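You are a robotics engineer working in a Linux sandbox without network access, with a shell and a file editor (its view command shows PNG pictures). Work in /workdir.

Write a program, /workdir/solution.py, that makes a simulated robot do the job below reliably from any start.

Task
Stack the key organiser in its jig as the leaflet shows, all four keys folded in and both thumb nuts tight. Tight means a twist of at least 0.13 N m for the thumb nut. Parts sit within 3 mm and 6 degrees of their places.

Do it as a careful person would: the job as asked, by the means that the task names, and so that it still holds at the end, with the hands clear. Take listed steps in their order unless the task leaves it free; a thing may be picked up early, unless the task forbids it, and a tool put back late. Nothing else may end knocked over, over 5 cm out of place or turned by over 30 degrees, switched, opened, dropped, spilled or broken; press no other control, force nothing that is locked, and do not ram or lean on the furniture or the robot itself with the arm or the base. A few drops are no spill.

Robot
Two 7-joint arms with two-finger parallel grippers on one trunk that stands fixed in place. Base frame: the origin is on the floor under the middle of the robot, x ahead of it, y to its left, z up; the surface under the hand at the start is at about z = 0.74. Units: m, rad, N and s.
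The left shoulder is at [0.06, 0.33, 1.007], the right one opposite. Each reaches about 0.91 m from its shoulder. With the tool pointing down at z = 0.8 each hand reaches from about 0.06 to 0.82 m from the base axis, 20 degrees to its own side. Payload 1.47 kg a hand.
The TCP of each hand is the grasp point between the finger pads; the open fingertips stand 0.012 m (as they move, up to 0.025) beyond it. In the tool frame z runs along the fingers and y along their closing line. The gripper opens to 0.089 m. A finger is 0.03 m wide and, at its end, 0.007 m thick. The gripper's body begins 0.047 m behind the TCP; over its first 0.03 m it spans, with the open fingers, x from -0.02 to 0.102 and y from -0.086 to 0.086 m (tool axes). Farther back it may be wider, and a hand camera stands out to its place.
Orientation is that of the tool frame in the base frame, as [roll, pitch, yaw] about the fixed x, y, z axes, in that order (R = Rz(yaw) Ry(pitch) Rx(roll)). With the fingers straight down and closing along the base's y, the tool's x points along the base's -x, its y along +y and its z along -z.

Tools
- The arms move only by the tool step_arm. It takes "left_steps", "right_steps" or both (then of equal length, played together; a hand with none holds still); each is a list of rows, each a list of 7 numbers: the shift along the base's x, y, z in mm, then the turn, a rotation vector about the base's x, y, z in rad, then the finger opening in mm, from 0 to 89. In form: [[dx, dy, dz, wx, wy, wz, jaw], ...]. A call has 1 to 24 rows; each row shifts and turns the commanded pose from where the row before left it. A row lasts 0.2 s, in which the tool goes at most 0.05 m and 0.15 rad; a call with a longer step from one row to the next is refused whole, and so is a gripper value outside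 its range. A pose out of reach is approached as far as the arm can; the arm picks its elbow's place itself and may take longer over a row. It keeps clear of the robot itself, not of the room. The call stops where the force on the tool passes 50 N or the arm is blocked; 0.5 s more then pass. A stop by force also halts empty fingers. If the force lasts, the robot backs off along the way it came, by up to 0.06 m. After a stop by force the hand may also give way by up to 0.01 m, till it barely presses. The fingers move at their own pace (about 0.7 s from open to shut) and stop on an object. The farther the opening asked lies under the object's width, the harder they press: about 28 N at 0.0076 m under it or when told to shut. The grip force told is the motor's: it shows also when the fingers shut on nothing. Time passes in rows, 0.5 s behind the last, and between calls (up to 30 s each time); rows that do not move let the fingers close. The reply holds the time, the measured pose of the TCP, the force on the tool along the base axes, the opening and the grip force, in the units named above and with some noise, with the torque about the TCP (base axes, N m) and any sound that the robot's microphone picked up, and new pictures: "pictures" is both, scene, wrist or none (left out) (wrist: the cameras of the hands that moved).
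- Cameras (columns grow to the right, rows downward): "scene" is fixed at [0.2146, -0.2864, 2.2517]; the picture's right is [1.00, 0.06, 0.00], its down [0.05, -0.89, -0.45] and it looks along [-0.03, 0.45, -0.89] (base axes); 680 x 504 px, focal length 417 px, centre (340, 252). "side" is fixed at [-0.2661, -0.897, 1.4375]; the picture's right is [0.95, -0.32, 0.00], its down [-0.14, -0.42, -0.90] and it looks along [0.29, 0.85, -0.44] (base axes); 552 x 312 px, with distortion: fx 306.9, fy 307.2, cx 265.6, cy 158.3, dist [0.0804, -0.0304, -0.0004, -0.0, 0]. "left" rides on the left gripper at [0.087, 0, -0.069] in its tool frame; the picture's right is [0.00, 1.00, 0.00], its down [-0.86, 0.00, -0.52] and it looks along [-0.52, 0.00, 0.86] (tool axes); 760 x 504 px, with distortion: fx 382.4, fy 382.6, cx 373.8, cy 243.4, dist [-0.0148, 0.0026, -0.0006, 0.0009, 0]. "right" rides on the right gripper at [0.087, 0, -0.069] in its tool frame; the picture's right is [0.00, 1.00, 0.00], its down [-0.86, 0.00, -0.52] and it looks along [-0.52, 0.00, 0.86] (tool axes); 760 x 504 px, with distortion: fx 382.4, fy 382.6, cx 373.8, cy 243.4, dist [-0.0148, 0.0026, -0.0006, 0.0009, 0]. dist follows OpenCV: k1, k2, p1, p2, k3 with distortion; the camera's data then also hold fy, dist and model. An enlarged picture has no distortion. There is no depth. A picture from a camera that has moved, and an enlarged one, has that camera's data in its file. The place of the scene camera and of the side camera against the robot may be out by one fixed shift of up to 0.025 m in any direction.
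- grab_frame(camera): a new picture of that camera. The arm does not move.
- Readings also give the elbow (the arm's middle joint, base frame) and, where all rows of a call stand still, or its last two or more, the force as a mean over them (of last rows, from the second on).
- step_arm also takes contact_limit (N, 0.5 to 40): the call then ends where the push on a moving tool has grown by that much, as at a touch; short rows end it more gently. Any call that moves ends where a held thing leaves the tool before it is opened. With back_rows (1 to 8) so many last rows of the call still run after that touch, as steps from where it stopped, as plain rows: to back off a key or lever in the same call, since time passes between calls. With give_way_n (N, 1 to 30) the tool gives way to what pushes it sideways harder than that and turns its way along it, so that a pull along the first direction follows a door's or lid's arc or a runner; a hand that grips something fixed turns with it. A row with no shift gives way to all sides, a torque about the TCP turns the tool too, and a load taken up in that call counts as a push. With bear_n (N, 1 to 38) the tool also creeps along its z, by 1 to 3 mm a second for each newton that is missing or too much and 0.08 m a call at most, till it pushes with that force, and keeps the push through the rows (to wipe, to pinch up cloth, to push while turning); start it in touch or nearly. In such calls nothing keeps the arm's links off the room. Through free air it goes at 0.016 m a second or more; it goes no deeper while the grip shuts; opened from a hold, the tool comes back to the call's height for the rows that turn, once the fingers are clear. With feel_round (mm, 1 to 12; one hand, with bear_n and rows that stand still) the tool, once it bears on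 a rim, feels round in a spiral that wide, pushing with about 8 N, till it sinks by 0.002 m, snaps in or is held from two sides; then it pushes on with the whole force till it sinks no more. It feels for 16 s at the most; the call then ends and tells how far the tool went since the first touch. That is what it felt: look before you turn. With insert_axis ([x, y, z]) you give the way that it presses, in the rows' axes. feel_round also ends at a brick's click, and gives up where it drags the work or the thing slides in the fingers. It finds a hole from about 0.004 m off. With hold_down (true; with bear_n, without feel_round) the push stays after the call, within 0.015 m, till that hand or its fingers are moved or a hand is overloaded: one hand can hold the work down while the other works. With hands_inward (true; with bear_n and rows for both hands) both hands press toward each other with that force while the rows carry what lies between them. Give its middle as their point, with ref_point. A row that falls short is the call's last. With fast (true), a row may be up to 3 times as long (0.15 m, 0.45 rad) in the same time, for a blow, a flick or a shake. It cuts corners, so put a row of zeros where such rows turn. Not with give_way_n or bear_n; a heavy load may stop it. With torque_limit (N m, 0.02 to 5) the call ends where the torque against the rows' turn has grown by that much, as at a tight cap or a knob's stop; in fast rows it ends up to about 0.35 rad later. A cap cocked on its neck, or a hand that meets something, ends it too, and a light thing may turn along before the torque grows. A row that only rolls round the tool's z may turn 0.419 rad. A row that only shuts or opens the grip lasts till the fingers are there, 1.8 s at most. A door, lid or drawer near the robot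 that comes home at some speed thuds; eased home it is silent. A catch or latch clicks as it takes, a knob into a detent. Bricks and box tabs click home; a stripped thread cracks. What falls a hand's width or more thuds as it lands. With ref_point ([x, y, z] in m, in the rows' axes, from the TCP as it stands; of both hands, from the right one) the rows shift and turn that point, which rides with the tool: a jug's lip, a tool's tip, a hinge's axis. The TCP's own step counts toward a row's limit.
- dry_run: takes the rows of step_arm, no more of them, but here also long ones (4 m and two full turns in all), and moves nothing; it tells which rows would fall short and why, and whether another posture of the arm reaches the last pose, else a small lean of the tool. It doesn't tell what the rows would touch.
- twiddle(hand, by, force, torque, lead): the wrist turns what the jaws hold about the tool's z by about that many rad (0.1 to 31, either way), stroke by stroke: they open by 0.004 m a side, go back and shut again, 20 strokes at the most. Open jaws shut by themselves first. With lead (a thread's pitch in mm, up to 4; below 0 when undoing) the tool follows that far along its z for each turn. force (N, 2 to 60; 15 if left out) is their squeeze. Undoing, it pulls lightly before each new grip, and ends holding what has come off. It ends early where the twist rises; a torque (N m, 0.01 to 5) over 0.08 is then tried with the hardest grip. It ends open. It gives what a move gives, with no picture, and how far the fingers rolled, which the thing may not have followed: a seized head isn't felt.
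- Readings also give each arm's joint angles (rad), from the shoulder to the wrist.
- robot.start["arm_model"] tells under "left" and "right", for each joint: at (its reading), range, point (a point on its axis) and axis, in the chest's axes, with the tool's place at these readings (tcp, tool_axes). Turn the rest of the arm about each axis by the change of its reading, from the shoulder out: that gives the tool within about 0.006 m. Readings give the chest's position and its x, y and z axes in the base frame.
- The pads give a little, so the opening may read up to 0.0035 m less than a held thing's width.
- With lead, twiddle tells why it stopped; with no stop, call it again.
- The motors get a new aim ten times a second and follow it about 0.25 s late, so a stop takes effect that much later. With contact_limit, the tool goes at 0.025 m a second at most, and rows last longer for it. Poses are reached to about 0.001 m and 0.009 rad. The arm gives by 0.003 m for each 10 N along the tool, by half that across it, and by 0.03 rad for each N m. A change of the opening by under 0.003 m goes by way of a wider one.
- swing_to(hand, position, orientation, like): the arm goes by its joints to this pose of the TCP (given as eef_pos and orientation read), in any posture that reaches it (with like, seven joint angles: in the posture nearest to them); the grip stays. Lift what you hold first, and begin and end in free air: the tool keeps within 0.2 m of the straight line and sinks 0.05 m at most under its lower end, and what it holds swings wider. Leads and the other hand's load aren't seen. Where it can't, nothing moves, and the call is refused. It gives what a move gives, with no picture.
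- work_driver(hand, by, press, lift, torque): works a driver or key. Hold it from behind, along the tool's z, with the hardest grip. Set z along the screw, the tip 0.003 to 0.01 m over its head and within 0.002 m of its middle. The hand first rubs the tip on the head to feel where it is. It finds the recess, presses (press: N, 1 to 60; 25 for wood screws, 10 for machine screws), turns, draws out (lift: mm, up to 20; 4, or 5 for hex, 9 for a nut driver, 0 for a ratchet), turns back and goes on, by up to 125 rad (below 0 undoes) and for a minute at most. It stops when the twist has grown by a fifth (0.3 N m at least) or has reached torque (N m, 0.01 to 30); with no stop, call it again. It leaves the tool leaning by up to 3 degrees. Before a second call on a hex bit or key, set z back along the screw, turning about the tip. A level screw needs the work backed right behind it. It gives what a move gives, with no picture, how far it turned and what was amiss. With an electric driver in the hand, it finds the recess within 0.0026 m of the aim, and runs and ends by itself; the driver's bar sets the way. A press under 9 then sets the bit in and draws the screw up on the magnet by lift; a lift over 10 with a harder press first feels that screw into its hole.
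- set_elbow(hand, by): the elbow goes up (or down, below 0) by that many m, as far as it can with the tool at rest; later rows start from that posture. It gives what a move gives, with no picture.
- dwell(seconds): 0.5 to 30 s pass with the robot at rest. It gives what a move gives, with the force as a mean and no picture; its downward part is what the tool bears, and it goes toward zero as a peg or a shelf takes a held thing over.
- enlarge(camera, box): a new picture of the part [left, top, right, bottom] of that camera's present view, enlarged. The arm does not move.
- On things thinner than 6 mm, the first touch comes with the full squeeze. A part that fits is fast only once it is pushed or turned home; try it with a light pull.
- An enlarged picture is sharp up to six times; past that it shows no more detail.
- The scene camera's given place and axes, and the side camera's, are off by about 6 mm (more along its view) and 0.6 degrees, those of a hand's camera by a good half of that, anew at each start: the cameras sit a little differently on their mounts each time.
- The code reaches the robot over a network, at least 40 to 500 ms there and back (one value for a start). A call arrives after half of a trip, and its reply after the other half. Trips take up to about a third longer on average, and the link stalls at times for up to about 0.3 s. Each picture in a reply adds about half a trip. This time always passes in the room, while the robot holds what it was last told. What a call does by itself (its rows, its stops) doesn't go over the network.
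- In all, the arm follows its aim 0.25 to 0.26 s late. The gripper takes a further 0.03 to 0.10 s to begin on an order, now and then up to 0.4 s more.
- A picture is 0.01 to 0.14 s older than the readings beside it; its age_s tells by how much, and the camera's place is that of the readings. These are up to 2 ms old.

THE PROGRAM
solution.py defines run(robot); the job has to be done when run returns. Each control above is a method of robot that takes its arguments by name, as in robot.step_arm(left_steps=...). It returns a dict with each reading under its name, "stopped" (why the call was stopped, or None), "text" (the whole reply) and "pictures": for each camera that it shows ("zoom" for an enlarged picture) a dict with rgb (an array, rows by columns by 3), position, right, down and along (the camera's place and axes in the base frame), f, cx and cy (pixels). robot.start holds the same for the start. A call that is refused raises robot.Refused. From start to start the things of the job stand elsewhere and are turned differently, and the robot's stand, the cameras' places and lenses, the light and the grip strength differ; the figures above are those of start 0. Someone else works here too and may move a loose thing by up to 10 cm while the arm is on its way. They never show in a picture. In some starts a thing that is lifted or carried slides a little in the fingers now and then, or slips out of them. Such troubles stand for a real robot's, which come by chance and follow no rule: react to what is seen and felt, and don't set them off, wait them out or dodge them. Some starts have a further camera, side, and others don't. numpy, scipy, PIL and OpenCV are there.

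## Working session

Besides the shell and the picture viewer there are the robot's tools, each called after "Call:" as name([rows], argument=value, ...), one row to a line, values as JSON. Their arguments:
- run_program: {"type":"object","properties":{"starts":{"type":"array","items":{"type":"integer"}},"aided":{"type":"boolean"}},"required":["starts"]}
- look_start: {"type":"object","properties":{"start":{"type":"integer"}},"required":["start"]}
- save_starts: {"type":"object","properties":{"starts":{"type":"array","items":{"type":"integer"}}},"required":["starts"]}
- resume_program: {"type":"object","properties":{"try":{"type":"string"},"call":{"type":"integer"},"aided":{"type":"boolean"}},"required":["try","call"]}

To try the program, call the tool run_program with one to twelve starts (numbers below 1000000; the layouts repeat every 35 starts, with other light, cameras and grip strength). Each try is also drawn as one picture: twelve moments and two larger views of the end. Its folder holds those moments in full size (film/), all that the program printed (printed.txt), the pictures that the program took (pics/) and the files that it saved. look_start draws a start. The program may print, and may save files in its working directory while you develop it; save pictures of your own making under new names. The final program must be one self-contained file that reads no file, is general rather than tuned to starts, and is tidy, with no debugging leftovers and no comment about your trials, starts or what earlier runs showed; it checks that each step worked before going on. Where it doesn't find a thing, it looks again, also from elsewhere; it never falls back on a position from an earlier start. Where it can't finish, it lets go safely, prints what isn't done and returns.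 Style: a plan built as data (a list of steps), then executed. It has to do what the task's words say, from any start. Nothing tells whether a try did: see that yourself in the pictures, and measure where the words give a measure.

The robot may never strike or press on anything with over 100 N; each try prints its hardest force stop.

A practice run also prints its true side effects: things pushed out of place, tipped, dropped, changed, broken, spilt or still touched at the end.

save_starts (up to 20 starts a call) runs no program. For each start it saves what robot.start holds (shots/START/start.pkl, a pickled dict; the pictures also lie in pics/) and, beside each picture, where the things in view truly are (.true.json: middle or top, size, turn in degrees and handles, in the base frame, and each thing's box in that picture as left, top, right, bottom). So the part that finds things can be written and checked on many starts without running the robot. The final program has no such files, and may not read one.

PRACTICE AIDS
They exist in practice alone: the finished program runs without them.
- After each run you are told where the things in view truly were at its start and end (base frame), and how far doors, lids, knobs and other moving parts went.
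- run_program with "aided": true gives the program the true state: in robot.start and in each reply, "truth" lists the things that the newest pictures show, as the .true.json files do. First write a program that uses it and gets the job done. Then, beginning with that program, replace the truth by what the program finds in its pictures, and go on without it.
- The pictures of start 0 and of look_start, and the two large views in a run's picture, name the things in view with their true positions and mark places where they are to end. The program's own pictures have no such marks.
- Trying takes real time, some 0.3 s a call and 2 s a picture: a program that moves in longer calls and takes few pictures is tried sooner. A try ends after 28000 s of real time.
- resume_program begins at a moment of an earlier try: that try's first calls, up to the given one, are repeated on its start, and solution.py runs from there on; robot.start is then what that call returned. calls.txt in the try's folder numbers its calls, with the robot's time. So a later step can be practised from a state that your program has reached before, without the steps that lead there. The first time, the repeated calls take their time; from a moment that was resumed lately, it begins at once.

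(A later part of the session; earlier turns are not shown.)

Call:
run_program(starts=[153,171,141,142,143,144,163,146], aided=true)

```text
start 153: the program ran to its end; ended at 888 s after 284 calls; force stops 0; side effects: none; picture: runs/025_start153/film.png
truly, at the start (base frame, m): red key middle [0.636, 0.239, 0.758], turned -101.0 degrees; blue key middle [0.726, 0.222, 0.758], turned -101.0 degrees; yellow key middle [0.591, 0.248, 0.758], turned -101.0 degrees; green key middle [0.681, 0.23, 0.758], turned -101.0 degrees; white spacer middle [0.68, -0.11, 0.757], turned -90.0 degrees; white spacer middle [0.68, -0.17, 0.757], turned -90.0 degrees; orange top bar middle [0.736, -0.14, 0.758], turned -90.0 degrees; thumb nut middle [0.798, -0.204, 0.745], turned 6.0 degrees; thumb nut middle [0.518, -0.007, 0.745], turned 176.0 degrees; ribbed beech board middle [0.659, 0.235, 0.748], turned -101.0 degrees; bottom bar middle [0.68, 0.065, 0.768], turned -90.0 degrees; camera middle [0.605, -0.355, 0.781], turned -90.0 degrees; ribbed beech board middle [0.67, -0.14, 0.748], turned -90.0 degrees
truly, at the end (base frame, m): red key middle [0.68, 0.094, 0.761], turned -89.0 degrees; blue key middle [0.68, 0.036, 0.761], turned 89.0 degrees; yellow key middle [0.68, 0.094, 0.769], turned -89.0 degrees; green key middle [0.68, 0.036, 0.769], turned 90.0 degrees; white spacer middle [0.68, 0.109, 0.765], turned -134.0 degrees; white spacer middle [0.68, 0.02, 0.765], turned -116.0 degrees; orange top bar middle [0.68, 0.064, 0.773], turned -90.0 degrees; thumb nut middle [0.68, 0.02, 0.78], turned 3.0 degrees; thumb nut middle [0.68, 0.11, 0.78], turned 167.0 degrees; recorder middle [0.625, -0.665, 0.767], turned -90.0 degrees; camera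 middle [0.605, -0.355, 0.781], turned -90.0 degrees; blue plug middle [0.72, -0.452, 0.746], turned 0.0 degrees; white plug middle [0.755, -0.427, 0.746], turned 0.0 degrees; yellow plug middle [0.79, -0.407, 0.746], turned 0.0 degrees
.5] gap22.4 roll266 tw0.1
  291 see_held [-0.3  0.  -0.5] h-180 s0
  298 home_in [0.4 0.9]
  301 insert True [ 0.1  0.2 -0.2] F[-0.1, -0.6, 0.1]
  306 on_post [-0.4  0.4  0. ] h-0 s0
  319 pick l green key c0.3 direct slant0 held[ 0.1  0.  -1.2] gap22.1 roll267 tw0.1
  326 see_held [-0.   0.  -1.2] h-180 s0
  332 insert True [ 0.7  0.1 -0.5] F[-2.0, 0.9, 4.8]
  337 on_post [0.8 0.4 0. ] h-0 s0
  swung yellow key -0.4 agree 0.67
  swung green key -0.0 agree 0.76
  368 pick r top bar c1.1 direct slant6 held[ 0.4  0.  -2.3] gap22.4 roll106 tw0.1
  374 see_held [ 0.3  0.  -2.3] h-0 s6
  380 jog -0.6
  380 insert True [-0.2  0.3 -0.6] F[-0.8, -0.1, 4.8]
  384 on_post [ 0.4 -0.   0. ] h-0 s0
  394 unwind r twist 0.81 err 0.3
  414 pick l thumb nut c0.0 direct slant0 held[0.2 0.  2.2] gap17.6 roll176 tw0.6
  421 see_held [0.2 0.  2.2] h180 s0
  424 insert True [0.4 0.2 4.5] F[-0.1, 0.5, 0.4]
  428 on_post [0.  0.4 4. ] h-0 s10
  432 straddle l [-0.2  0.   4. ] s0.4
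  460 twiddle 7.994  s0.3
  462 straddle l [-0.  -0.   3.4] s0.3
  498 twiddle 7.994  s0.2
  500 straddle l [-0.3 -0.1  4.1] s0.2
  528 twiddle 7.994  s0.5
  530 straddle l [0.  0.4 4.3] s0.3
  566 twiddle 7.994  s0.2
  568 straddle l [ 0.  -0.2  3.9] s0.4
  594 twiddle 4.922 the twist at the wrist rose to the torque asked for s0.4
  598 on_post [-0.2 -0.2  0. ] h-0 s0
  598 screw True torque 0.06
  621 approach c12.2 [ 798.4 -204.   740. ] h90 s0
  628 pick r thumb nut c12.2 direct slant21 held[2.7 0.  5.5] gap16.6 roll70 tw0.2
  636 see_held [2.5 0.  5.5] h-180 s21
  640 insert True [0.  0.1 4.4] F[0.1, 0.8, -0.4]
  644 on_post [0. 0. 5.] h-0 s0
  650 straddle r [-0.2  0.1  4.1] s0.2
  670 twiddle 7.994  s0.3
  670 YAW blu88
  676 straddle r [0.5 0.  3.5] s0.3
  712 twiddle 7.994  s0.5
  715 straddle r [0.4 0.4 3.6] s0.1
  751 twiddle 7.994  s0.5
  759 straddle r [-0.3  0.5  3.5] s0.1
  787 twiddle 7.994  s0.4
  789 straddle r [-0.3  0.6  3.5] s0.1
  823 twiddle 5.323 the twist at the wrist rose to the torque asked for s0.3
  826 on_post [ 0.2 -0.5  0. ] h-0 s0
  826 screw True torque 0.06
  833 straddle r [-0.4 -0.2  4.2] s0.3
  847 twiddle 0.873 the twist at the wrist rose to the torque asked for s0.1
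  851 on_post [-0.2 -0.3  0. ] h-0 s0
  851 screw True torque 0.2
  865 straddle l [ 0.3 -0.3  4. ] s0.2
  879 twiddle 0.593 the twist at the wrist rose to the torque asked for s0.1
  883 on_post [ 0.3 -0.   0. ] h-0 s0
  883 screw True torque 0.2
The key organiser is stacked and both nuts are tight.

start 171: the program ran to its end; ended at 973 s after 342 calls; force stops 0; side effects: none; picture: runs/025_start171/film.png
truly, at the start (base frame, m): red key middle [0.332, 0.519, 0.758], turned -47.0 degrees; blue key middle [0.399, 0.582, 0.758], turned -47.0 degrees; yellow key middle [0.298, 0.488, 0.758], turned -47.0 degrees; green key middle [0.365, 0.551, 0.758], turned -47.0 degrees; white spacer middle [0.591, 0.284, 0.757], turned -45.0 degrees; white spacer middle [0.633, 0.242, 0.757], turned -45.0 degrees; orange top bar middle [0.652, 0.303, 0.758], turned -45.0 degrees; thumb nut middle [0.695, 0.403, 0.745], turned -133.0 degrees; thumb nut middle [0.536, 0.484, 0.745], turned 34.0 degrees; ribbed beech board middle [0.349, 0.535, 0.748], turned -47.0 degrees; bottom bar middle [0.506, 0.456, 0.768], turned -45.0 degrees; ribbed beech board middle [0.605, 0.256, 0.748], turned -45.0 degrees; camera middle [0.75, 0.106, 0.781], turned -45.0 degrees; leaflet middle [0.71, 0.59, 0.873], turned -46.0 degrees
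truly, at the end (base frame, m): red key middle [0.485, 0.477, 0.761], turned -44.0 degrees; blue key middle [0.527, 0.435, 0.761], turned 137.0 degrees; yellow key middle [0.485, 0.476, 0.769], turned -46.0 degrees; green key middle [0.527, 0.435, 0.769], turned 136.0 degrees; white spacer middle [0.538, 0.424, 0.765], turned -24.0 degrees; white spacer middle [0.474, 0.487, 0.765], turned -6.0 degrees; orange top bar middle [0.506, 0.455, 0.773], turned -45.0 degrees; thumb nut middle [0.474, 0.488, 0.78], turned -143.0 degrees; thumb nut middle [0.538, 0.424, 0.78], turned -1.0 degrees; bottom bar middle [0.506, 0.456, 0.768], turned -45.0 degrees; leaflet middle [0.71, 0.59, 0.873], turned -46.0 degrees; ribbed beech board middle [0.349, 0.535, 0.748], turned -47.0 degrees; ribbed beech board middle [0.605, 0.256, 0.748], turned -45.0 degrees
291 pick l yellow key c0.3 direct slant0 held[-0.3  0.  -1.3] gap22.3 roll96 tw0.1
  296 see_held [-0.2  0.  -1.3] h0 s0
  320 feel 8.3
  320 insert True [ 0.6 -0.4 -1.2] F[-0.1, 3.2, 5.2]
  325 YAW yel45
  327 on_post [ 0.3 -0.8  0. ] h0 s0
  346 pick l green key c0.3 direct slant0 held[-0.   0.  -0.9] gap22.0 roll95 tw0.1
  354 see_held [-0.2  0.  -1. ] h-0 s0
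  378 feel 7.6
  378 insert True [-1.   0.6 -0.4] F[-1.3, 2.5, 5.9]
  383 YAW gre135
  386 on_post [-1.1 -0.   0. ] h2 s0
  swung yellow key -0.6 agree 0.68
  swung green key 0.7 agree 0.77
  418 pick l top bar c0.1 direct slant0 held[-1.7  0.  -1.6] gap22.3 roll138 tw0.1
  424 see_held [-1.4  0.  -1.7] h180 s0
  441 jog -0.1
  441 insert True [-0.4  0.1 -0.1] F[-0.1, -0.3, 1.5]
  445 on_post [-0.8  0.3  0. ] h-0 s0
  468 pick l thumb nut c0.0 direct slant0 held[-1.6  0.   1.6] gap17.3 roll168 tw0.0
  476 see_held [-1.5  0.   1.6] h-180 s0
  481 insert True [0.4 0.6 4.3] F[-0.2, 0.2, 0.7]
  487 on_post [-0.  0.  4.] h0 s0
  495 straddle l [-0.7 -0.2  3.5] s0.0
  524 twiddle 7.994  s0.6
  526 straddle l [-0.4 -0.2  4. ] s0.3
  562 twiddle 7.994  s0.6
  565 straddle l [-0.3 -0.7  4.2] s0.1
  594 twiddle 7.994  s0.6
  596 straddle l [-0.5 -0.1  2.8] s0.2
  632 twiddle 7.994  s1.0
  643 straddle l [ 0.3 -0.5  3.4] s0.4
  678 twiddle 5.62 the twist at the wrist rose to the torque asked for s0.4
  682 on_post [0.4 0.4 0. ] h0 s0
  682 screw True torque 0.06
  702 pick l thumb nut c1.1 direct slant0 held[-4.6  0.   1.3] gap17.6 roll207 tw0.2
  706 see_held [-4.8  0.   1.2] h180 s0
  710 insert True [-0.1  0.1  4.6] F[0.1, -0.5, 0.2]
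  716 on_post [-0.   0.6  2. ] h-0 s10
  730 straddle l [-0.4 -0.4  2.4] s0.4
  759 twiddle 7.994  s0.5
  761 straddle l [-0.  -0.1  4.3] s0.2
  790 twiddle 7.994  s0.2
  798 straddle l [0.  0.2 3.2] s0.4
  833 twiddle 7.994  s0.8
  835 straddle l [-0.2  0.1  4.3] s0.4
  864 twiddle 7.994  s0.1
  879 straddle l [-0.7  0.8  4.4] s0.1
  911 twiddle 5.236 the twist at the wrist rose to the torque asked for s0.4
  915 on_post [-0.4  0.4  0. ] h-0 s0
  915 screw True torque 0.06
  919 straddle l [ 0.4 -0.   3.9] s0.3
  932 twiddle 0.593 the twist at the wrist rose to the torque asked for s0.4
  937 on_post [0.5 0.  0. ] h-0 s0
  937 screw True torque 0.2
  950 straddle l [0.  0.1 4.3] s0.1
  964 twiddle 0.96 the twist at the wrist rose to the torque asked for s0.4
  969 on_post [ 0.5 -0.2  0. ] h0 s0
  969 screw True torque 0.2
The key organiser is stacked and both nuts are tight.

start 141: the program ran to its end; ended at 904 s after 313 calls; force stops 0; side effects: none; picture: runs/025_start141/film.png
truly, at the start (base frame, m): red key middle [0.642, 0.186, 0.758], turned -89.0 degrees; blue key middle [0.734, 0.188, 0.758], turned -89.0 degrees; yellow key middle [0.596, 0.185, 0.758], turned -89.0 degrees; green key middle [0.688, 0.187, 0.758], turned -89.0 degrees; white spacer middle [0.665, -0.175, 0.757], turned -108.0 degrees; white spacer middle [0.647, -0.232, 0.757], turned -108.0 degrees; orange top bar middle [0.709, -0.22, 0.758], turned -108.0 degrees; thumb nut middle [0.726, 0.073, 0.745], turned 161.0 degrees; thumb nut middle [0.629, -0.047, 0.745], turned -124.0 degrees; ribbed beech board middle [0.646, -0.2, 0.748], turned -108.0 degrees; bottom bar middle [0.68, -0.035, 0.768], turned -90.0 degrees; camera middle [0.605, -0.455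, 0.781], turned -90.0 degrees
truly, at the end (base frame, m): red key middle [0.68, -0.005, 0.761], turned -89.0 degrees; blue key middle [0.68, -0.064, 0.761], turned 90.0 degrees; yellow key middle [0.679, -0.005, 0.769], turned -91.0 degrees; green key middle [0.68, -0.064, 0.769], turned 91.0 degrees; white spacer middle [0.68, 0.011, 0.765], turned -97.0 degrees; white spacer middle [0.68, -0.08, 0.765], turned -98.0 degrees; orange top bar middle [0.68, -0.034, 0.773], turned -90.0 degrees; thumb nut middle [0.68, -0.08, 0.78], turned 128.0 degrees; thumb nut middle [0.68, 0.01, 0.78], turned -148.0 degrees; camera middle [0.605, -0.455, 0.781], turned -90.0 degrees; recorder middle [0.625, -0.765, 0.767], turned -90.0 degrees; blue plug middle [0.72, -0.552, 0.746], turned 0.0 degrees; white plug middle [0.755, -0.527, 0.746], turned 0.0 degrees; yellow plug middle [0.79, -0.507, 0.746], turned 0.0 degrees; microphone middle [0.77, -0.385, 0.82], turned -90.0 degrees
0.3 direct slant2 held[ 0.8  0.  -0.5] gap22.2 roll105 tw0.2
  300 see_held [ 0.8  0.  -0.6] h-0 s2
  306 insert True [ 0.1 -0.6  0. ] F[-0.8, 0.1, 1.0]
  310 on_post [ 0. -0.  0.] h-0 s0
  328 pick l green key c1.5 direct slant9 held[-0.1  0.  -1. ] gap21.9 roll282 tw0.4
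  339 see_held [ 0.  0. -1.] h180 s9
  346 home_in [-0.4 -0.5]
  353 feel 7.0
  353 insert True [0.1 0.3 0.1] F[-0.2, -0.3, -0.4]
  356 on_post [0.4 0.  0. ] h-0 s0
  swung yellow key -0.3 agree 0.60
  swung green key -0.0 agree 0.74
  388 pick r top bar c0.2 direct slant0 held[-0.6  0.  -2.1] gap22.1 roll117 tw0.1
  393 see_held [-0.5  0.  -2.2] h-180 s0
  401 jog -0.2
  401 insert True [ 0.3 -0.6 -0.2] F[-0.4, 0.2, 0.0]
  404 on_post [ 1.2 -0.4  0. ] h-0 s0
  420 pick r thumb nut c0.2 direct slant2 held[-0.7  0.   2.2] gap18.1 roll197 tw0.2
  424 see_held [-0.7  0.   2.2] h-180 s2
  432 insert True [-0.4  0.3  4.3] F[-0.3, 0.1, 0.9]
  436 on_post [-0.   0.4  3. ] h-0 s10
  439 straddle r [0.3 0.2 4.4] s0.1
  468 twiddle 7.994  s0.3
  470 straddle r [-0.4 -0.1  3.4] s0.1
  506 twiddle 7.994  s0.3
  510 straddle r [0.  0.4 3.8] s0.2
  538 twiddle 7.994  s0.3
  540 straddle r [-0.2 -0.   3.6] s0.2
  575 twiddle 7.994  s0.5
  575 YAW yel92
  576 straddle r [-0.5  0.5  4.4] s0.2
  610 twiddle 5.725 the twist at the wrist rose to the torque asked for s0.0
  614 on_post [-0.5 -0.   0. ] h-0 s0
  614 screw True torque 0.06
  642 pick l thumb nut c0.9 direct slant6 held[-0.2  0.   1.9] gap18.2 roll181 tw0.1
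  647 see_held [-0.2  0.   1.9] h180 s6
  650 insert True [-0.4 -0.4  4.4] F[0.9, 0.8, 1.0]
  654 on_post [0.4 0.  2. ] h-0 s10
  678 straddle r [0.4 0.4 3.2] s0.1
  706 twiddle 7.994  s0.1
  708 straddle r [0.  0.1 3.1] s0.3
  736 twiddle 7.994  s0.0
  738 straddle r [0.2 0.4 3.9] s0.1
  774 twiddle 7.994  s0.3
  777 straddle r [0.2 0.9 3.8] s0.4
  813 twiddle 7.994  s0.6
  816 straddle r [0.  0.1 3. ] s0.1
  843 twiddle 5.463 the twist at the wrist rose to the torque asked for s0.2
  847 on_post [ 0.  -0.2  0. ] h-0 s0
  847 screw True torque 0.06
  851 straddle r [ 0.1 -0.2  3.8] s0.2
  864 twiddle 0.716 the twist at the wrist rose to the torque asked for s0.2
  868 on_post [-0.3 -0.2  0. ] h-0 s0
  868 screw True torque 0.2
  877 straddle r [-0.3  0.6  4. ] s0.4
  891 twiddle 0.96 the twist at the wrist rose to the torque asked for s0.2
  896 on_post [-0.2 -0.3  0. ] h-0 s0
  896 screw True torque 0.2
  904 unwind r twist 0.49 err 0.2
The key organiser is stacked and both nuts are tight.

start 142: the program ran to its end; ended at 3020 s after 628 calls; force stops 0; side effects: none; picture: runs/025_start142/film.png
truly, at the start (base frame, m): red key middle [0.655, 0.317, 0.758], turned -97.0 degrees; blue key middle [0.746, 0.305, 0.758], turned -97.0 degrees; yellow key middle [0.609, 0.323, 0.758], turned -97.0 degrees; green key middle [0.701, 0.311, 0.758], turned -97.0 degrees; white spacer middle [0.609, -0.04, 0.757], turned -94.0 degrees; white spacer middle [0.605, -0.1, 0.757], turned -94.0 degrees; orange top bar middle [0.663, -0.074, 0.758], turned -94.0 degrees; thumb nut middle [0.61, -0.213, 0.745], turned 43.0 degrees; thumb nut middle [0.557, 0.195, 0.745], turned 73.0 degrees; ribbed beech board middle [0.597, -0.069, 0.748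], turned -94.0 degrees; camera middle [0.605, -0.305, 0.781], turned -90.0 degrees; bottom bar middle [0.68, 0.115, 0.768], turned -90.0 degrees; microphone middle [0.77, -0.235, 0.82], turned -90.0 degrees
truly, at the end (base frame, m): red key middle [0.679, 0.144, 0.761], turned -90.0 degrees; blue key middle [0.68, 0.085, 0.761], turned 90.0 degrees; yellow key middle [0.679, 0.143, 0.769], turned -90.0 degrees; green key middle [0.679, 0.086, 0.769], turned 90.0 degrees; white spacer middle [0.679, 0.07, 0.765], turned -87.0 degrees; white spacer middle [0.68, 0.159, 0.765], turned -66.0 degrees; orange top bar middle [0.679, 0.114, 0.773], turned -90.0 degrees; thumb nut middle [0.679, 0.069, 0.78], turned 88.0 degrees; thumb nut middle [0.68, 0.16, 0.78], turned 84.0 degrees; recorder middle [0.625, -0.615, 0.767], turned -90.0 degrees; camera middle [0.605, -0.305, 0.781], turned -90.0 degrees; ribbed beech board middle [0.678, 0.314, 0.748], turned -97.0 degrees
 s0.1
  1891 twiddle 7.994  s0.4
  1894 screw False torque 0.06
The thumb nut has not gone down to its seat.
  1912 home_in [-0.7  0.1]
  1913 straddle l [-0.3 -0.1  3.7] s0.3
  1940 twiddle 7.994  s0.8
  1944 straddle l [ 0.2 -0.2  3.5] s0.3
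  1980 twiddle 7.994  s0.1
  1986 straddle l [-0.   0.6  3.5] s0.2
  2014 twiddle 7.994  s0.2
  2021 home_in [-0.7  0.4]
  2023 straddle l [-0.2 -0.6  3.5] s0.2
  2058 twiddle 7.994  s0.6
  2059 straddle l [ 0.2 -0.2  4.2] s0.1
  2088 twiddle 7.994  s0.5
  2090 straddle l [-0.2 -0.   3.6] s0.2
  2126 twiddle 7.994  s0.1
  2133 home_in [0.1 0.7]
  2134 straddle l [-0.6  0.4  4. ] s0.1
  2162 twiddle 7.994  s0.1
  2166 straddle l [0.4 0.1 3.4] s0.2
  2201 twiddle 7.994  s0.5
  2205 straddle l [-0.1 -0.4  3.4] s0.2
  2233 twiddle 7.994  s0.3
  2239 straddle l [ 0.1 -0.   4. ] s0.0
  2275 twiddle 7.994  s0.3
  2278 screw False torque 0.06
The thumb nut has not gone down to its seat.
  2291 straddle l [-0.3  0.3  3.8] s0.1
  2319 twiddle 7.994  s0.2
  2322 straddle l [0.5 0.1 4.3] s0.2
  2358 twiddle 7.994  s0.5
  2362 straddle l [-0.2 -0.3  3.5] s0.2
  2390 twiddle 7.994  s0.4
  2392 straddle l [-0.1 -0.5  3.6] s0.1
  2428 twiddle 7.994  s0.6
  2434 straddle l [0.7 0.8 3.7] s0.0
  2463 twiddle 7.994  s0.6
  2465 straddle l [ 0.2 -1.   3.9] s0.2
  2501 twiddle 7.994  s0.5
  2506 straddle l [0.1 0.4 3.4] s0.2
  2534 twiddle 7.994  s0.3
  2539 straddle l [ 0.6 -0.1  3.4] s0.5
  2575 twiddle 7.994  s0.4
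  2577 straddle l [ 0.3 -0.9  3.5] s0.3
  2605 twiddle 7.994  s0.6
  2612 straddle l [-0.1  0.1  3.5] s0.1
  2648 twiddle 7.994  s0.1
  2651 screw False torque 0.06
The thumb nut has not gone down to its seat.
  2663 straddle l [-0.1  0.1  4.3] s0.2
  2691 twiddle 7.994  s0.2
  2693 straddle l [-0.3 -0.2  3.2] s0.2
  2728 twiddle 7.994  s0.1
  2731 straddle l [-0.2 -0.4  3.7] s0.1
  2760 twiddle 7.994  s0.1
  2763 straddle l [ 0.6 -0.   3.6] s0.1
  2799 twiddle 7.994  s0.3
  2802 straddle l [-0.3  0.2  4.1] s0.3
  2830 twiddle 7.994  s0.1
  2831 straddle l [ 0.4 -0.2  3.9] s0.1
  2867 twiddle 7.994  s0.5
  2874 straddle l [-0.7  0.3  3.9] s0.4
  2903 twiddle 7.994  s0.6
  2904 straddle l [-0.3  0.2  4.4] s0.1
  2940 twiddle 7.994  s0.0
  2942 straddle l [ 0.1 -0.5  4.1] s0.0
  2970 twiddle 7.994  s0.4
  2976 straddle l [-0.3  0.1  4. ] s0.1
  3011 twiddle 7.994  s0.6
  3014 screw False torque 0.06
The thumb nut has not gone down to its seat.
Not done: run a nut down the right post; tighten the right nut; tighten the left nut.

start 143: the program ran to its end; ended at 947 s after 326 calls; force stops 0; side effects: none; picture: runs/025_start143/film.png
truly, at the start (base frame, m): red key middle [0.616, 0.284, 0.758], turned -93.0 degrees; blue key middle [0.708, 0.279, 0.758], turned -93.0 degrees; yellow key middle [0.57, 0.286, 0.758], turned -93.0 degrees; green key middle [0.662, 0.282, 0.758], turned -93.0 degrees; white spacer middle [0.682, -0.069, 0.757], turned -91.0 degrees; white spacer middle [0.681, -0.128, 0.757], turned -91.0 degrees; orange top bar middle [0.738, -0.099, 0.758], turned -91.0 degrees; thumb nut middle [0.527, -0.195, 0.745], turned 18.0 degrees; thumb nut middle [0.62, 0.006, 0.745], turned 99.0 degrees; ribbed beech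 board middle [0.639, 0.283, 0.748], turned -93.0 degrees; bottom bar middle [0.68, 0.115, 0.768], turned -90.0 degrees; recorder middle [0.625, -0.615, 0.767], turned -90.0 degrees
truly, at the end (base frame, m): red key middle [0.68, 0.145, 0.761], turned -90.0 degrees; blue key middle [0.679, 0.085, 0.761], turned 90.0 degrees; yellow key middle [0.68, 0.144, 0.769], turned -92.0 degrees; green key middle [0.679, 0.085, 0.769], turned 89.0 degrees; orange top bar middle [0.68, 0.115, 0.773], turned -91.0 degrees; thumb nut middle [0.68, 0.07, 0.78], turned 18.0 degrees; thumb nut middle [0.68, 0.16, 0.78], turned 78.0 degrees; recorder middle [0.625, -0.615, 0.767], turned -90.0 degrees; camera middle [0.605, -0.305, 0.781], turned -90.0 degrees; blue plug middle [0.72, -0.402, 0.746], turned 0.0 degrees; ribbed beech board middle [0.639, 0.283, 0.748], turned -93.0 degrees; white plug middle [0.755, -0.377, 0.746], turned 0.0 degrees
lant0 held[ 0.1  0.  -1.4] gap22.2 roll90 tw0.4
  340 see_held [ 0.2  0.  -1.4] h0 s0
  346 insert True [ 0.7 -0.  -0.2] F[0.0, 0.6, 5.1]
  351 on_post [ 0.4 -0.4  0. ] h-0 s0
  372 pick l green key c0.3 direct slant0 held[ 0.9  0.  -0.1] gap22.0 roll270 tw0.2
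  381 see_held [ 2.6  0.  -0.4] h179 s6
  389 feel 16.7
  389 insert True [-1.2  1.   1. ] F[0.7, -0.4, 0.7]
  393 on_post [0.4 0.8 0. ] h-0 s0
  swung yellow key -1.0 agree 0.67
  swung green key -0.6 agree 0.78
  419 approach c4.6 [737.8 -99.5 756. ] h89 s0
  425 pick r top bar c4.6 direct slant15 held[-7.7  0.  -2.1] gap22.0 roll110 tw0.2
  432 see_held [-7.5  0.  -2.1] h0 s15
  443 jog -0.3
  443 insert True [-0.2  0.  -0.3] F[-0.4, 0.0, 5.0]
  448 on_post [-0.4  0.4  0. ] h-0 s0
  476 pick l thumb nut c0.0 direct slant0 held[-0.9  0.   2.1] gap17.8 roll180 tw0.3
  481 see_held [-0.8  0.   2.1] h180 s0
  485 insert True [-0.3  0.2  4.3] F[0.8, -0.9, 0.8]
  490 on_post [-0.4  0.4  4. ] h-0 s10
  498 straddle l [0.  0.3 4.3] s0.3
  526 twiddle 7.994  s0.2
  528 straddle l [-0.6  0.6  3.9] s0.2
  564 twiddle 7.994  s0.1
  564 YAW yel92
  567 straddle l [-0.5 -0.3  3.5] s0.1
  595 twiddle 7.994  s0.4
  598 straddle l [-0.1 -0.3  3.6] s0.1
  634 twiddle 7.994  s0.6
  636 straddle l [ 1.1 -0.1  3.1] s0.2
  661 twiddle 4.573 the twist at the wrist rose to the torque asked for s0.3
  665 on_post [-0.  -0.5  0. ] h-0 s0
  665 screw True torque 0.06
  683 pick l thumb nut c0.2 direct slant2 held[-0.4  0.   2.3] gap17.6 roll208 tw0.1
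  692 see_held [-0.2  0.   2.4] h180 s2
  696 insert True [-0.2  0.3  4.5] F[0.6, 0.2, 0.7]
  700 on_post [-0.4 -0.4  4. ] h-0 s10
  707 straddle l [-0.1  0.4  3. ] s0.1
  735 twiddle 7.994  s0.1
  738 straddle l [-0.4  0.2  4.2] s0.1
  766 twiddle 7.994  s0.3
  769 straddle l [ 0.2 -0.2  3.9] s0.4
  805 twiddle 7.994  s0.6
  808 straddle l [-0.3  0.   4.2] s0.3
  836 twiddle 7.994  s0.3
  844 straddle l [-0.6 -0.8  4.1] s0.1
  877 twiddle 4.887 the twist at the wrist rose to the torque asked for s0.5
  881 on_post [-0.2  0.3  0. ] h-0 s0
  881 screw True torque 0.06
  885 straddle l [-0.3  0.   3.9] s0.1
  909 twiddle 2.339 the twist at the wrist rose to the torque asked for s0.1
  913 on_post [-0.3  0.3  0. ] h-0 s0
  913 screw True torque 0.2
  922 straddle l [-0.1  0.5  4.4] s0.1
  937 twiddle 1.117 the twist at the wrist rose to the torque asked for s0.2
  941 on_post [ 0.5 -0.2  0. ] h-0 s0
  941 screw True torque 0.2
The key organiser is stacked and both nuts are tight.

start 144: the program ran to its end; ended at 817 s after 325 calls; force stops 0; side effects: none; picture: runs/025_start144/film.png
truly, at the start (base frame, m): red key middle [0.571, 0.251, 0.758], turned -92.0 degrees; blue key middle [0.663, 0.248, 0.758], turned -92.0 degrees; yellow key middle [0.526, 0.252, 0.758], turned -92.0 degrees; green key middle [0.617, 0.249, 0.758], turned -92.0 degrees; white spacer middle [0.616, -0.122, 0.757], turned -98.0 degrees; white spacer middle [0.607, -0.181, 0.757], turned -98.0 degrees; orange top bar middle [0.667, -0.159, 0.758], turned -98.0 degrees; thumb nut middle [0.739, 0.046, 0.745], turned 59.0 degrees; thumb nut middle [0.592, 0.111, 0.745], turned -21.0 degrees; ribbed beech board middle [0.594, 0.25, 0.748], turned -92.0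 degrees; ribbed beech board middle [0.602, -0.15, 0.748], turned -98.0 degrees; bottom bar middle [0.68, 0.065, 0.768], turned -90.0 degrees
truly, at the end (base frame, m): red key middle [0.68, 0.094, 0.761], turned -90.0 degrees; blue key middle [0.68, 0.035, 0.761], turned 90.0 degrees; yellow key middle [0.679, 0.094, 0.769], turned -90.0 degrees; green key middle [0.679, 0.035, 0.769], turned 90.0 degrees; orange top bar middle [0.721, 0.071, 0.742], turned -93.0 degrees; thumb nut middle [0.74, 0.046, 0.745], turned 61.0 degrees; thumb nut middle [0.592, 0.111, 0.745], turned -21.0 degrees; recorder middle [0.625, -0.665, 0.767], turned -90.0 degrees; camera middle [0.605, -0.355, 0.781], turned -90.0 degrees; blue plug middle [0.72, -0.452, 0.746], turned 0.0 degrees; white plug middle [0.755, -0.427, 0.746], turned 0.0 degrees; ribbed beech board middle [0.594, 0.25, 0.748], turned -92.0 degrees; yellow plug middle [0.79, -0.407, 0.746], turned 0.0 degrees
err 0.3
  337 pick l yellow key c0.3 direct slant0 held[ 0.6  0.  -1.9] gap21.8 roll95 tw0.0
  343 see_held [ 0.1  0.  -2. ] h0 s0
  352 feel 7.5
  352 insert True [-0.1 -0.9 -0.1] F[-0.2, -0.9, 0.8]
  356 on_post [-0.8 -0.8  0. ] h-0 s0
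  369 pick l green key c0.3 direct slant0 held[ 0.7  0.  -1.1] gap22.1 roll94 tw0.0
  378 see_held [ 0.6  0.  -1.1] h-0 s0
  383 feel 8.1
  386 feel 8.4
  386 insert True [-0.5  0.9 -1.1] F[1.6, 0.1, 0.4]
  390 on_post [-0.8  0.4  0. ] h-0 s0
  swung yellow key -0.9 agree 0.66
  swung green key -0.7 agree 0.75
  426 pick r top bar c1.1 direct slant6 held[-0.6  0.  -1.9] gap22.0 roll114 tw0.1
  432 see_held [-1.4  0.   2.8] h-180 s5
While trying to put the top bar on both posts: stopped in row 3 (right hand): the held thing left the tool; the commanded pose is now the measured one.
  445 unwind r twist 0.54 err 0.2
  468 find_parts [680.   64.9 740. ] h90 s0 | thu[592 110 740] thu[740  47 740] top[721  72 740]
While trying to put the top bar on both posts: no top bar is seen where a hand can take it.
  494 unwind r twist 0.58 err 0.4
  516 find_parts [680.   64.9 740. ] h90 s0 | thu[740  47 740] thu[592 110 740] top[721  72 740]
While trying to put the top bar on both posts: no top bar is seen where a hand can take it.
  548 unwind r twist 0.46 err 0.3
  573 find_parts [680.   64.9 740. ] h90 s0 | thu[592 110 740] thu[740  47 740] top[721  72 740]
While trying to put the top bar on both posts: no top bar is seen where a hand can take it.
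  604 unwind r twist 0.42 err 0.1
  630 find_parts [680.   64.9 740. ] h90 s0 | thu[592 110 740] thu[740  47 740] top[721  72 740]
While trying to put the top bar on both posts: no top bar is seen where a hand can take it.
  656 unwind r twist 0.44 err 0.4
  679 find_parts [680.   64.9 740. ] h90 s0 | thu[592 110 740] thu[740  47 740] top[721  72 740]
While trying to put the top bar on both posts: no top bar is seen where a hand can take it.
  737 find_parts [680.   64.9 740. ] h90 s0 | thu[592 110 740] thu[740  47 740] top[721  72 740]
While trying to put the top bar on both posts: no top bar is seen where a hand can take it.
  792 find_parts [680.   64.9 740. ] h90 s0 | thu[592 110 740] thu[740  47 740] top[721  72 740]
While trying to put the top bar on both posts: no top bar is seen where a hand can take it.
  816 unwind r twist 0.43 err 0.1
Not done: put the top bar on both posts; run a nut down the left post; run a nut down the right post; tighten the right nut; tighten the left nut.

start 163: the program ran to its end; ended at 878 s after 297 calls; force stops 0; side effects: none; picture: runs/025_start163/film.png
truly, at the start (base frame, m): red key middle [0.651, 0.13, 0.758], turned -91.0 degrees; blue key middle [0.743, 0.129, 0.758], turned -91.0 degrees; yellow key middle [0.605, 0.13, 0.758], turned -91.0 degrees; green key middle [0.697, 0.129, 0.758], turned -91.0 degrees; white spacer middle [0.639, -0.18, 0.757], turned -72.0 degrees; white spacer middle [0.658, -0.237, 0.757], turned -72.0 degrees; orange top bar middle [0.701, -0.191, 0.758], turned -72.0 degrees; thumb nut middle [0.573, 0.022, 0.745], turned -125.0 degrees; thumb nut middle [0.717, -0.064, 0.745], turned -1.0 degrees; camera middle [0.605, -0.455, 0.781], turned -90.0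 degrees; ribbed beech board middle [0.639, -0.212, 0.748], turned -72.0 degrees; microphone middle [0.77, -0.385, 0.82], turned -90.0 degrees; ribbed beech board middle [0.674, 0.129, 0.748], turned -91.0 degrees; bottom bar middle [0.68, -0.035, 0.768], turned -90.0 degrees; white plug middle [0.755, -0.527, 0.746], turned 0.0 degrees; blue plug middle [0.72, -0.552, 0.746], turned 0.0 degrees
truly, at the end (base frame, m): red key middle [0.68, -0.006, 0.761], turned -90.0 degrees; blue key middle [0.68, -0.065, 0.761], turned 90.0 degrees; yellow key middle [0.68, -0.006, 0.769], turned -90.0 degrees; green key middle [0.68, -0.065, 0.769], turned 91.0 degrees; white spacer middle [0.68, 0.009, 0.765], turned -88.0 degrees; white spacer middle [0.68, -0.08, 0.765], turned -39.0 degrees; orange top bar middle [0.68, -0.035, 0.773], turned -90.0 degrees; thumb nut middle [0.68, 0.01, 0.78], turned -161.0 degrees; thumb nut middle [0.68, -0.08, 0.78], turned -26.0 degrees; camera middle [0.605, -0.455, 0.781], turned -90.0 degrees; recorder middle [0.625, -0.765, 0.767], turned -90.0 degrees; blue plug middle [0.72, -0.552, 0.746], turned 0.0 degrees; white plug middle [0.755, -0.527, 0.746], turned 0.0 degrees; yellow plug middle [0.79, -0.507, 0.746], turned 0.0 degrees; microphone middle [0.77, -0.385, 0.82], turned -90.0 degrees; red plug middle [0.825, -0.495, 0.746], turned 0.0 degrees
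key c0.3 direct slant2 held[ 0.   0.  -1.4] gap22.1 roll108 tw0.1
  312 see_held [ 0.2  0.  -1.4] h0 s2
  320 feel 7.2
  320 insert True [-0.7  0.8 -0.1] F[0.6, -0.2, -1.1]
  324 on_post [-1.2  0.8  0. ] h-0 s0
  341 pick l green key c1.5 direct slant9 held[ 0.5  0.  -0.6] gap22.2 roll285 tw0.3
  350 see_held [ 0.3  0.  -0.7] h180 s9
  355 insert True [-0.7  0.5  0.2] F[0.0, -0.6, 0.8]
  359 on_post [-0.8  0.   0. ] h-0 s0
  swung yellow key -0.3 agree 0.67
  swung green key -0.5 agree 0.76
  389 pick r top bar c0.3 direct slant0 held[ 0.7  0.  -2.4] gap22.0 roll264 tw0.2
  395 see_held [ 0.4  0.  -2.4] h180 s0
  399 jog 0.1
  399 insert True [-0.  -0.9  0.1] F[-0.4, -0.1, 0.7]
  403 on_post [-0.8 -1.2  0. ] h-0 s0
  420 pick r thumb nut c0.2 direct slant2 held[0.  0.  2.4] gap16.9 roll184 tw0.1
  425 see_held [-0.3  0.   2.4] h180 s2
  429 insert True [-0.3  0.3  4.6] F[0.3, -0.8, 1.4]
  433 on_post [ 0.4 -0.   2. ] h-0 s10
  437 straddle r [0.2 0.1 3.7] s0.3
  465 twiddle 7.994  s0.1
  468 straddle r [-0.3  0.4  3.4] s0.1
  504 twiddle 7.994  s0.4
  506 straddle r [ 0.2 -0.2  4. ] s0.3
  534 twiddle 7.994  s0.2
  537 straddle r [ 0.4 -0.1  3.6] s0.2
  572 twiddle 7.994  s0.7
  577 straddle r [-0.6 -1.7  3.9] s0.4
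  609 twiddle 5.306 the twist at the wrist rose to the torque asked for s0.3
  614 on_post [-0.2 -0.3  0. ] h-0 s0
  614 screw True torque 0.06
  622 approach c4.4 [717.4 -63.9 740. ] h90 s0
  628 pick r thumb nut c4.4 direct slant4 held[-8.1  0.   2. ] gap18.2 roll202 tw0.0
  632 see_held [-8.1  0.   2. ] h-180 s4
  634 insert True [-0.3 -0.1  4.7] F[0.3, 0.0, 0.5]
  640 on_post [-0.4  0.   3. ] h-0 s10
  643 straddle r [-0.2 -0.3  4.4] s0.1
  671 twiddle 7.994  s0.2
  675 straddle r [-0.3 -0.2  3.7] s0.2
  710 twiddle 7.994  s0.5
  712 straddle r [-0.2 -0.2  4.4] s0.0
  741 twiddle 7.994  s0.2
  748 straddle r [-0.1  0.4  3.5] s0.4
  782 twiddle 7.994  s0.7
  784 straddle r [-0.3 -0.6  3.8] s0.3
  817 twiddle 5.149 the twist at the wrist rose to the torque asked for s0.4
  821 on_post [ 0.3 -0.   0. ] h-0 s0
  821 screw True torque 0.06
  830 straddle r [-0.2  0.   3.2] s0.2
  844 twiddle 0.716 the twist at the wrist rose to the torque asked for s0.1
  848 on_post [ 0.5 -0.   0. ] h-0 s0
  848 screw True torque 0.2
  854 straddle r [-0.4 -0.3  3.7] s0.1
  868 twiddle 0.89 the twist at the wrist rose to the torque asked for s0.1
  872 on_post [0.  0.5 0. ] h-0 s0
  872 screw True torque 0.2
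The key organiser is stacked and both nuts are tight.

start 146: the program ran to its end; ended at 1005 s after 331 calls; force stops 0; side effects: none; picture: runs/025_start146/film.png
truly, at the start (base frame, m): red key middle [0.652, 0.311, 0.758], turned -112.0 degrees; blue key middle [0.737, 0.277, 0.758], turned -112.0 degrees; yellow key middle [0.609, 0.328, 0.758], turned -112.0 degrees; green key middle [0.695, 0.294, 0.758], turned -112.0 degrees; white spacer middle [0.697, -0.054, 0.757], turned -83.0 degrees; white spacer middle [0.705, -0.114, 0.757], turned -83.0 degrees; orange top bar middle [0.757, -0.077, 0.758], turned -83.0 degrees; thumb nut middle [0.614, 0.058, 0.745], turned 1.0 degrees; thumb nut middle [0.6, -0.021, 0.748], turned -177.0 degrees; camera middle [0.655, -0.305, 0.781], turned -90.0 degrees; ribbed beech board middle [0.691, -0.085, 0.748], turned -83.0 degrees
truly, at the end (base frame, m): red key middle [0.73, 0.144, 0.761], turned -90.0 degrees; blue key middle [0.73, 0.087, 0.761], turned 89.0 degrees; yellow key middle [0.73, 0.144, 0.769], turned -90.0 degrees; green key middle [0.729, 0.086, 0.769], turned 92.0 degrees; orange top bar middle [0.73, 0.115, 0.773], turned -90.0 degrees; thumb nut middle [0.73, 0.16, 0.78], turned -22.0 degrees; thumb nut middle [0.73, 0.07, 0.78], turned -127.0 degrees; camera middle [0.655, -0.305, 0.781], turned -90.0 degrees; ribbed beech board middle [0.673, 0.302, 0.748], turned -112.0 degrees; blue plug middle [0.77, -0.402, 0.746], turned 0.0 degrees
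2.1 agree 0.74
  358 approach c12.9 [757.1 -76.9 756. ] h97 s0
  364 pick r top bar c12.9 VIA slant13 held[ 4.1  0.  -2. ] gap22.0 roll102 tw0.1
  376 set_down [641.6 149.  740. ] h90 s0
  404 pick l top bar c0.5 direct slant0 held[-0.   0.   0.6] gap22.0 roll107 tw0.3
  407 see_held [-0.   0.   0.6] h180 s0
  413 jog -0.2
  413 insert True [ 0.2 -0.  -0.2] F[-0.1, -0.1, 1.0]
  416 on_post [-0.4 -0.4  0. ] h-0 s0
  432 pick l thumb nut c0.0 direct slant0 held[-0.7  0.   2.6] gap17.9 roll176 tw0.1
While trying to run a nut down the left post: the thumb nut is not in the fingers.
  461 find_parts [730.1 115.1 740. ] h90 s0 | thu[731 160 780] thu[601 -20 740]
  490 home_in [0.4 0.6]
  490 straddle l [ 0.5 -0.5  3.7] s0.1
  519 twiddle 7.994  s0.2
  522 straddle l [ 0.  -0.9  3.9] s0.3
  558 twiddle 7.994  s0.4
  560 straddle l [-0.3 -0.2  4.4] s0.1
  588 twiddle 7.994  s0.1
  588 YAW blu88
  590 straddle l [-0.1  0.1  4.4] s0.1
  625 twiddle 7.994  s0.4
  629 straddle l [-0.3  0.2  4.1] s0.2
  662 twiddle 5.48 the twist at the wrist rose to the torque asked for s0.5
  662 YAW gre92
  666 on_post [-0.3  0.3  0. ] h-0 s0
  666 screw True torque 0.06
  675 approach c12.3 [600.6 -22.2 740. ] h93 s0
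  682 pick l thumb nut c12.3 VIA slant21 held[-2.3  0.   6.7] gap16.8 roll127 tw0.5
  707 unwind l twist 0.44 err 0.2
  715 find_parts [730.1 115.1 740. ] h90 s0 | thu[646 108 740]
  715 set_down [643.6 121.2 740. ] h100 s0
  753 pick l thumb nut c0.3 direct slant4 held[0.  0.  1.6] gap17.9 roll181 tw0.0
  757 see_held [0.1 0.  1.6] h-180 s4
  760 insert True [ 0.1 -0.7  4.7] F[-1.6, 0.0, 1.4]
  764 on_post [ 0.4 -0.4  3. ] h-0 s10
  769 straddle l [-0.3  0.5  3.2] s0.5
  796 twiddle 7.994  s0.4
  799 straddle l [-0.9 -0.2  3.8] s0.4
  835 twiddle 7.994  s0.6
  842 straddle l [-0.4  0.   4.1] s0.6
  870 twiddle 7.994  s0.6
  872 straddle l [0.2 0.  3.5] s0.4
  907 twiddle 7.994  s0.9
  910 straddle l [0.5 0.4 3.4] s0.3
  942 twiddle 5.306 the twist at the wrist rose to the torque asked for s0.7
  946 on_post [ 0.  -0.5  0. ] h-0 s0
  946 screw True torque 0.06
  957 straddle l [0.3 0.5 3.9] s0.5
  971 twiddle 0.89 the twist at the wrist rose to the torque asked for s0.4
  975 on_post [ 0.5 -0.2  0. ] h-0 s0
  975 screw True torque 0.2
  982 straddle l [-0.2 -0.   4.1] s0.1
  996 twiddle 0.716 the twist at the wrist rose to the torque asked for s0.0
  1000 on_post [-0.5  0.5  0. ] h-0 s0
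  1000 screw True torque 0.2
The key organiser is stacked and both nuts are tight.
```

```bash
cd /workdir; grep -v "^  [0-9]* \(home_in\|unwind\)" runs/025_start142/printed.txt | sed -n 1,100p | cut -c1-170; grep -c . runs/025_start142/printed.txt; grep -n "screw\|While" runs/025_start142/printed.txt
```

```text
  68 find_parts [680. 115. 740.] h90 s0 | spa[609 -40 756] spa[ 605 -100  756] thu[557 195 740] blu[748 321 756] yel[611 339 756] top[663 -74 756] gre[703 327 756] thu[ 6
  118 pick l red key c0.3 direct slant0 held[-0.8  0.  -1. ] gap21.9 roll262 tw0.3
  123 see_held [-1.   0.  -1.1] h180 s0
  128 insert True [ 0.1 -0.3  1.5] F[-0.1, 0.0, 0.4]
  132 on_post [-0.4 -0.4  0. ] h0 s0
  151 pick l blue key c0.3 direct slant0 held[ 0.6  0.  -0.7] gap22.3 roll83 tw0.1
  159 see_held [ 0.8  0.  -0.7] h0 s0
  164 insert True [0.2 0.1 1.1] F[-0.1, 0.6, 0.2]
  168 on_post [-0.4  0.4  0. ] h0 s0
  187 pick l spacer c0.5 direct slant0 held[ 0.1  0.  -2. ] gap20.0 roll130 tw0.1
  193 see_held [ 0.3  0.  -1.9] h180 s0
  198 insert True [0.4 0.4 2.8] F[0.3, -0.3, 0.2]
  201 on_post [ 0.  -0.4  0. ] h0 s0
  215 pick l spacer c0.2 direct slant0 held[-0.2  0.  -0.7] gap19.9 roll117 tw0.2
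  219 see_held [-0.1  0.  -0.7] h-180 s0
  225 insert True [ 0.4 -0.8  1.4] F[0.4, 0.2, 2.9]
  229 on_post [0. 0. 0.] h0 s0
  swung red key 1.1 agree 0.66
  swung blue key 0.3 agree 0.77
  251 pick l yellow key c0.3 direct slant0 held[ 1.5  0.  -0.9] gap22.0 roll262 tw0.3
  256 see_held [ 3.6  0.  -2.4] h180 s6
  256 insert False [-1.4  0.3 24.5] F[-0.5, -0.6, 0.0]
  266 set_down [595.1 131.4 740. ] h-90 s0
  286 pick l yellow key c0.2 direct slant0 held[0.4 0.  0.8] gap21.9 roll110 tw0.2
  290 see_held [0.4 0.  0.7] h0 s0
  295 insert True [ 0.1  0.8 -0.2] F[-2.4, 0.7, 5.3]
  300 on_post [-0.   0.4  0. ] h0 s0
  317 pick l green key c0.3 direct slant0 held[-0.1  0.  -0.6] gap22.0 roll263 tw0.2
  324 see_held [ 0.1  0.  -0.6] h-180 s0
  338 feel 6.7
  338 insert True [0.7 1.2 0.2] F[0.9, -0.3, -0.6]
  342 on_post [1.2 0.8 0. ] h0 s0
  swung yellow key -0.6 agree 0.68
  swung green key -0.2 agree 0.77
  358 pick l top bar c0.8 direct slant4 held[-0.5  0.  -2.9] gap21.9 roll120 tw0.1
  364 see_held [-0.3  0.  -3. ] h-0 s4
  372 jog -0.1
  372 insert True [ 0.3 -0.5 -0.1] F[0.1, 0.2, 1.0]
  376 on_post [ 0.  -0.4  0. ] h0 s0
  392 pick l thumb nut c0.0 direct slant0 held[0.5 0.  1.5] gap18.1 roll175 tw0.1
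  396 see_held [0.8 0.  1.6] h-180 s0
  403 insert True [-0.2  0.1  4.4] F[0.1, -0.1, -0.2]
  407 on_post [-0.4  0.4  5. ] h0 s0
  412 straddle l [-0.4 -0.1  4.1] s0.2
  440 twiddle 7.994  s0.4
  443 straddle l [ 0.6 -0.3  3.5] s0.4
  479 twiddle 7.994  s0.4
  482 straddle l [0.2 0.1 3.5] s0.1
  510 twiddle 7.994  s0.4
  511 straddle l [ 0.2 -0.1  4.1] s0.1
  546 twiddle 7.994  s0.6
  548 straddle l [-0.2  0.3  3.7] s0.5
  581 twiddle 5.48 the twist at the wrist rose to the torque asked for s0.4
  584 on_post [0.5 0.2 0. ] h0 s0
  584 screw True torque 0.06
  605 approach c4.0 [ 609.8 -212.7  740. ] h90 s0
  614 pick r thumb nut c4.0 direct slant15 held[0.7 0.  4.5] gap18.1 roll102 tw0.3
While trying to run a nut down the right post: stopped in row 21 (right hand): the held thing left the tool; the commanded pose is now the measured one.
  655 find_parts [680. 115. 740.] h90 s0 | thu[655 -30 750]
  685 pick l thumb nut c1.2 direct slant2 held[0.3 0.  1.8] gap16.7 roll127 tw0.1
  690 see_held [-2.7  0.   3.4] h-180 s23
  712 feel 0.3
  712 insert True [ 0.  -0.2  6. ] F[-1.7, -0.2, 5.8]
While trying to run a nut down the right post: no thumb nut is seen on the post.
  742 find_parts [680. 115. 740.] h90 s0 | thu[678  45 756]
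  778 pick l thumb nut c1.2 direct slant0 held[-4.4  0.   2.1] gap16.5 roll115 tw0.0
  780 see_held [-5.2  0.   1.9] h180 s0
  784 insert True [-0.  -0.4 -1. ] F[0.3, -0.4, 0.5]
  788 on_post [-0.5 -0.5  0. ] h0 s0
  792 straddle l [-0.3 -0.3  4.4] s0.2
  820 twiddle 7.994  s0.2
  823 straddle l [0.1 0.2 3.5] s0.4
  859 twiddle 7.994  s0.9
  862 straddle l [ 0.  -0.2  3.2] s0.3
  889 twiddle 7.994  s0.6
  897 straddle l [ 0.4 -0.2  3.6] s0.3
  933 twiddle 7.994  s0.6
  935 straddle l [ 0.4 -0.1  3.7] s0.4
  963 twiddle 7.994  s0.3
  970 straddle l [-0.3 -0.1  3.1] s0.5
  1006 twiddle 7.994  s0.4
  1009 straddle l [-0.1  0.3  3.4] s0.2
  1037 twiddle 7.994  s0.5
  1043 straddle l [ 0.2 -0.6  4. ] s0.3
  1079 twiddle 7.994  s0.2
  1080 straddle l [0.1 0.1 3.8] s0.3
  1108 twiddle 7.994  s0.5
  1120 straddle l [ 0.6 -0.2  3.1] s0.3
  1156 twiddle 7.994  s0.6
  1159 screw False torque 0.06
The thumb nut has not gone down to its seat.
  1173 straddle l [-0.3 -0.   3.5] s0.1
  1201 twiddle 7.994  s0.1
  1204 straddle l [ 0.3 -0.1  3.6] s0.1
  1240 twiddle 7.994  s0.3
  1242 straddle l [ 0.3 -0.3  3.8] s0.1
  1270 twiddle 7.994  s0.4
  1273 straddle l [-0.4  0.   3.6] s0.2
  1309 twiddle 7.994  s0.1
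  1315 straddle l [ 0.1 -0.1  3.3] s0.2
211
56:  584 screw True torque 0.06
59:While trying to run a nut down the right post: stopped in row 21 (right hand): the held thing left the tool; the commanded pose is now the measured one.
67:While trying to run a nut down the right post: no thumb nut is seen on the post.
95:  1159 screw False torque 0.06
117:  1530 screw False torque 0.06
140:  1894 screw False torque 0.06
165:  2278 screw False torque 0.06
187:  2651 screw False torque 0.06
209:  3014 screw False torque 0.06
```

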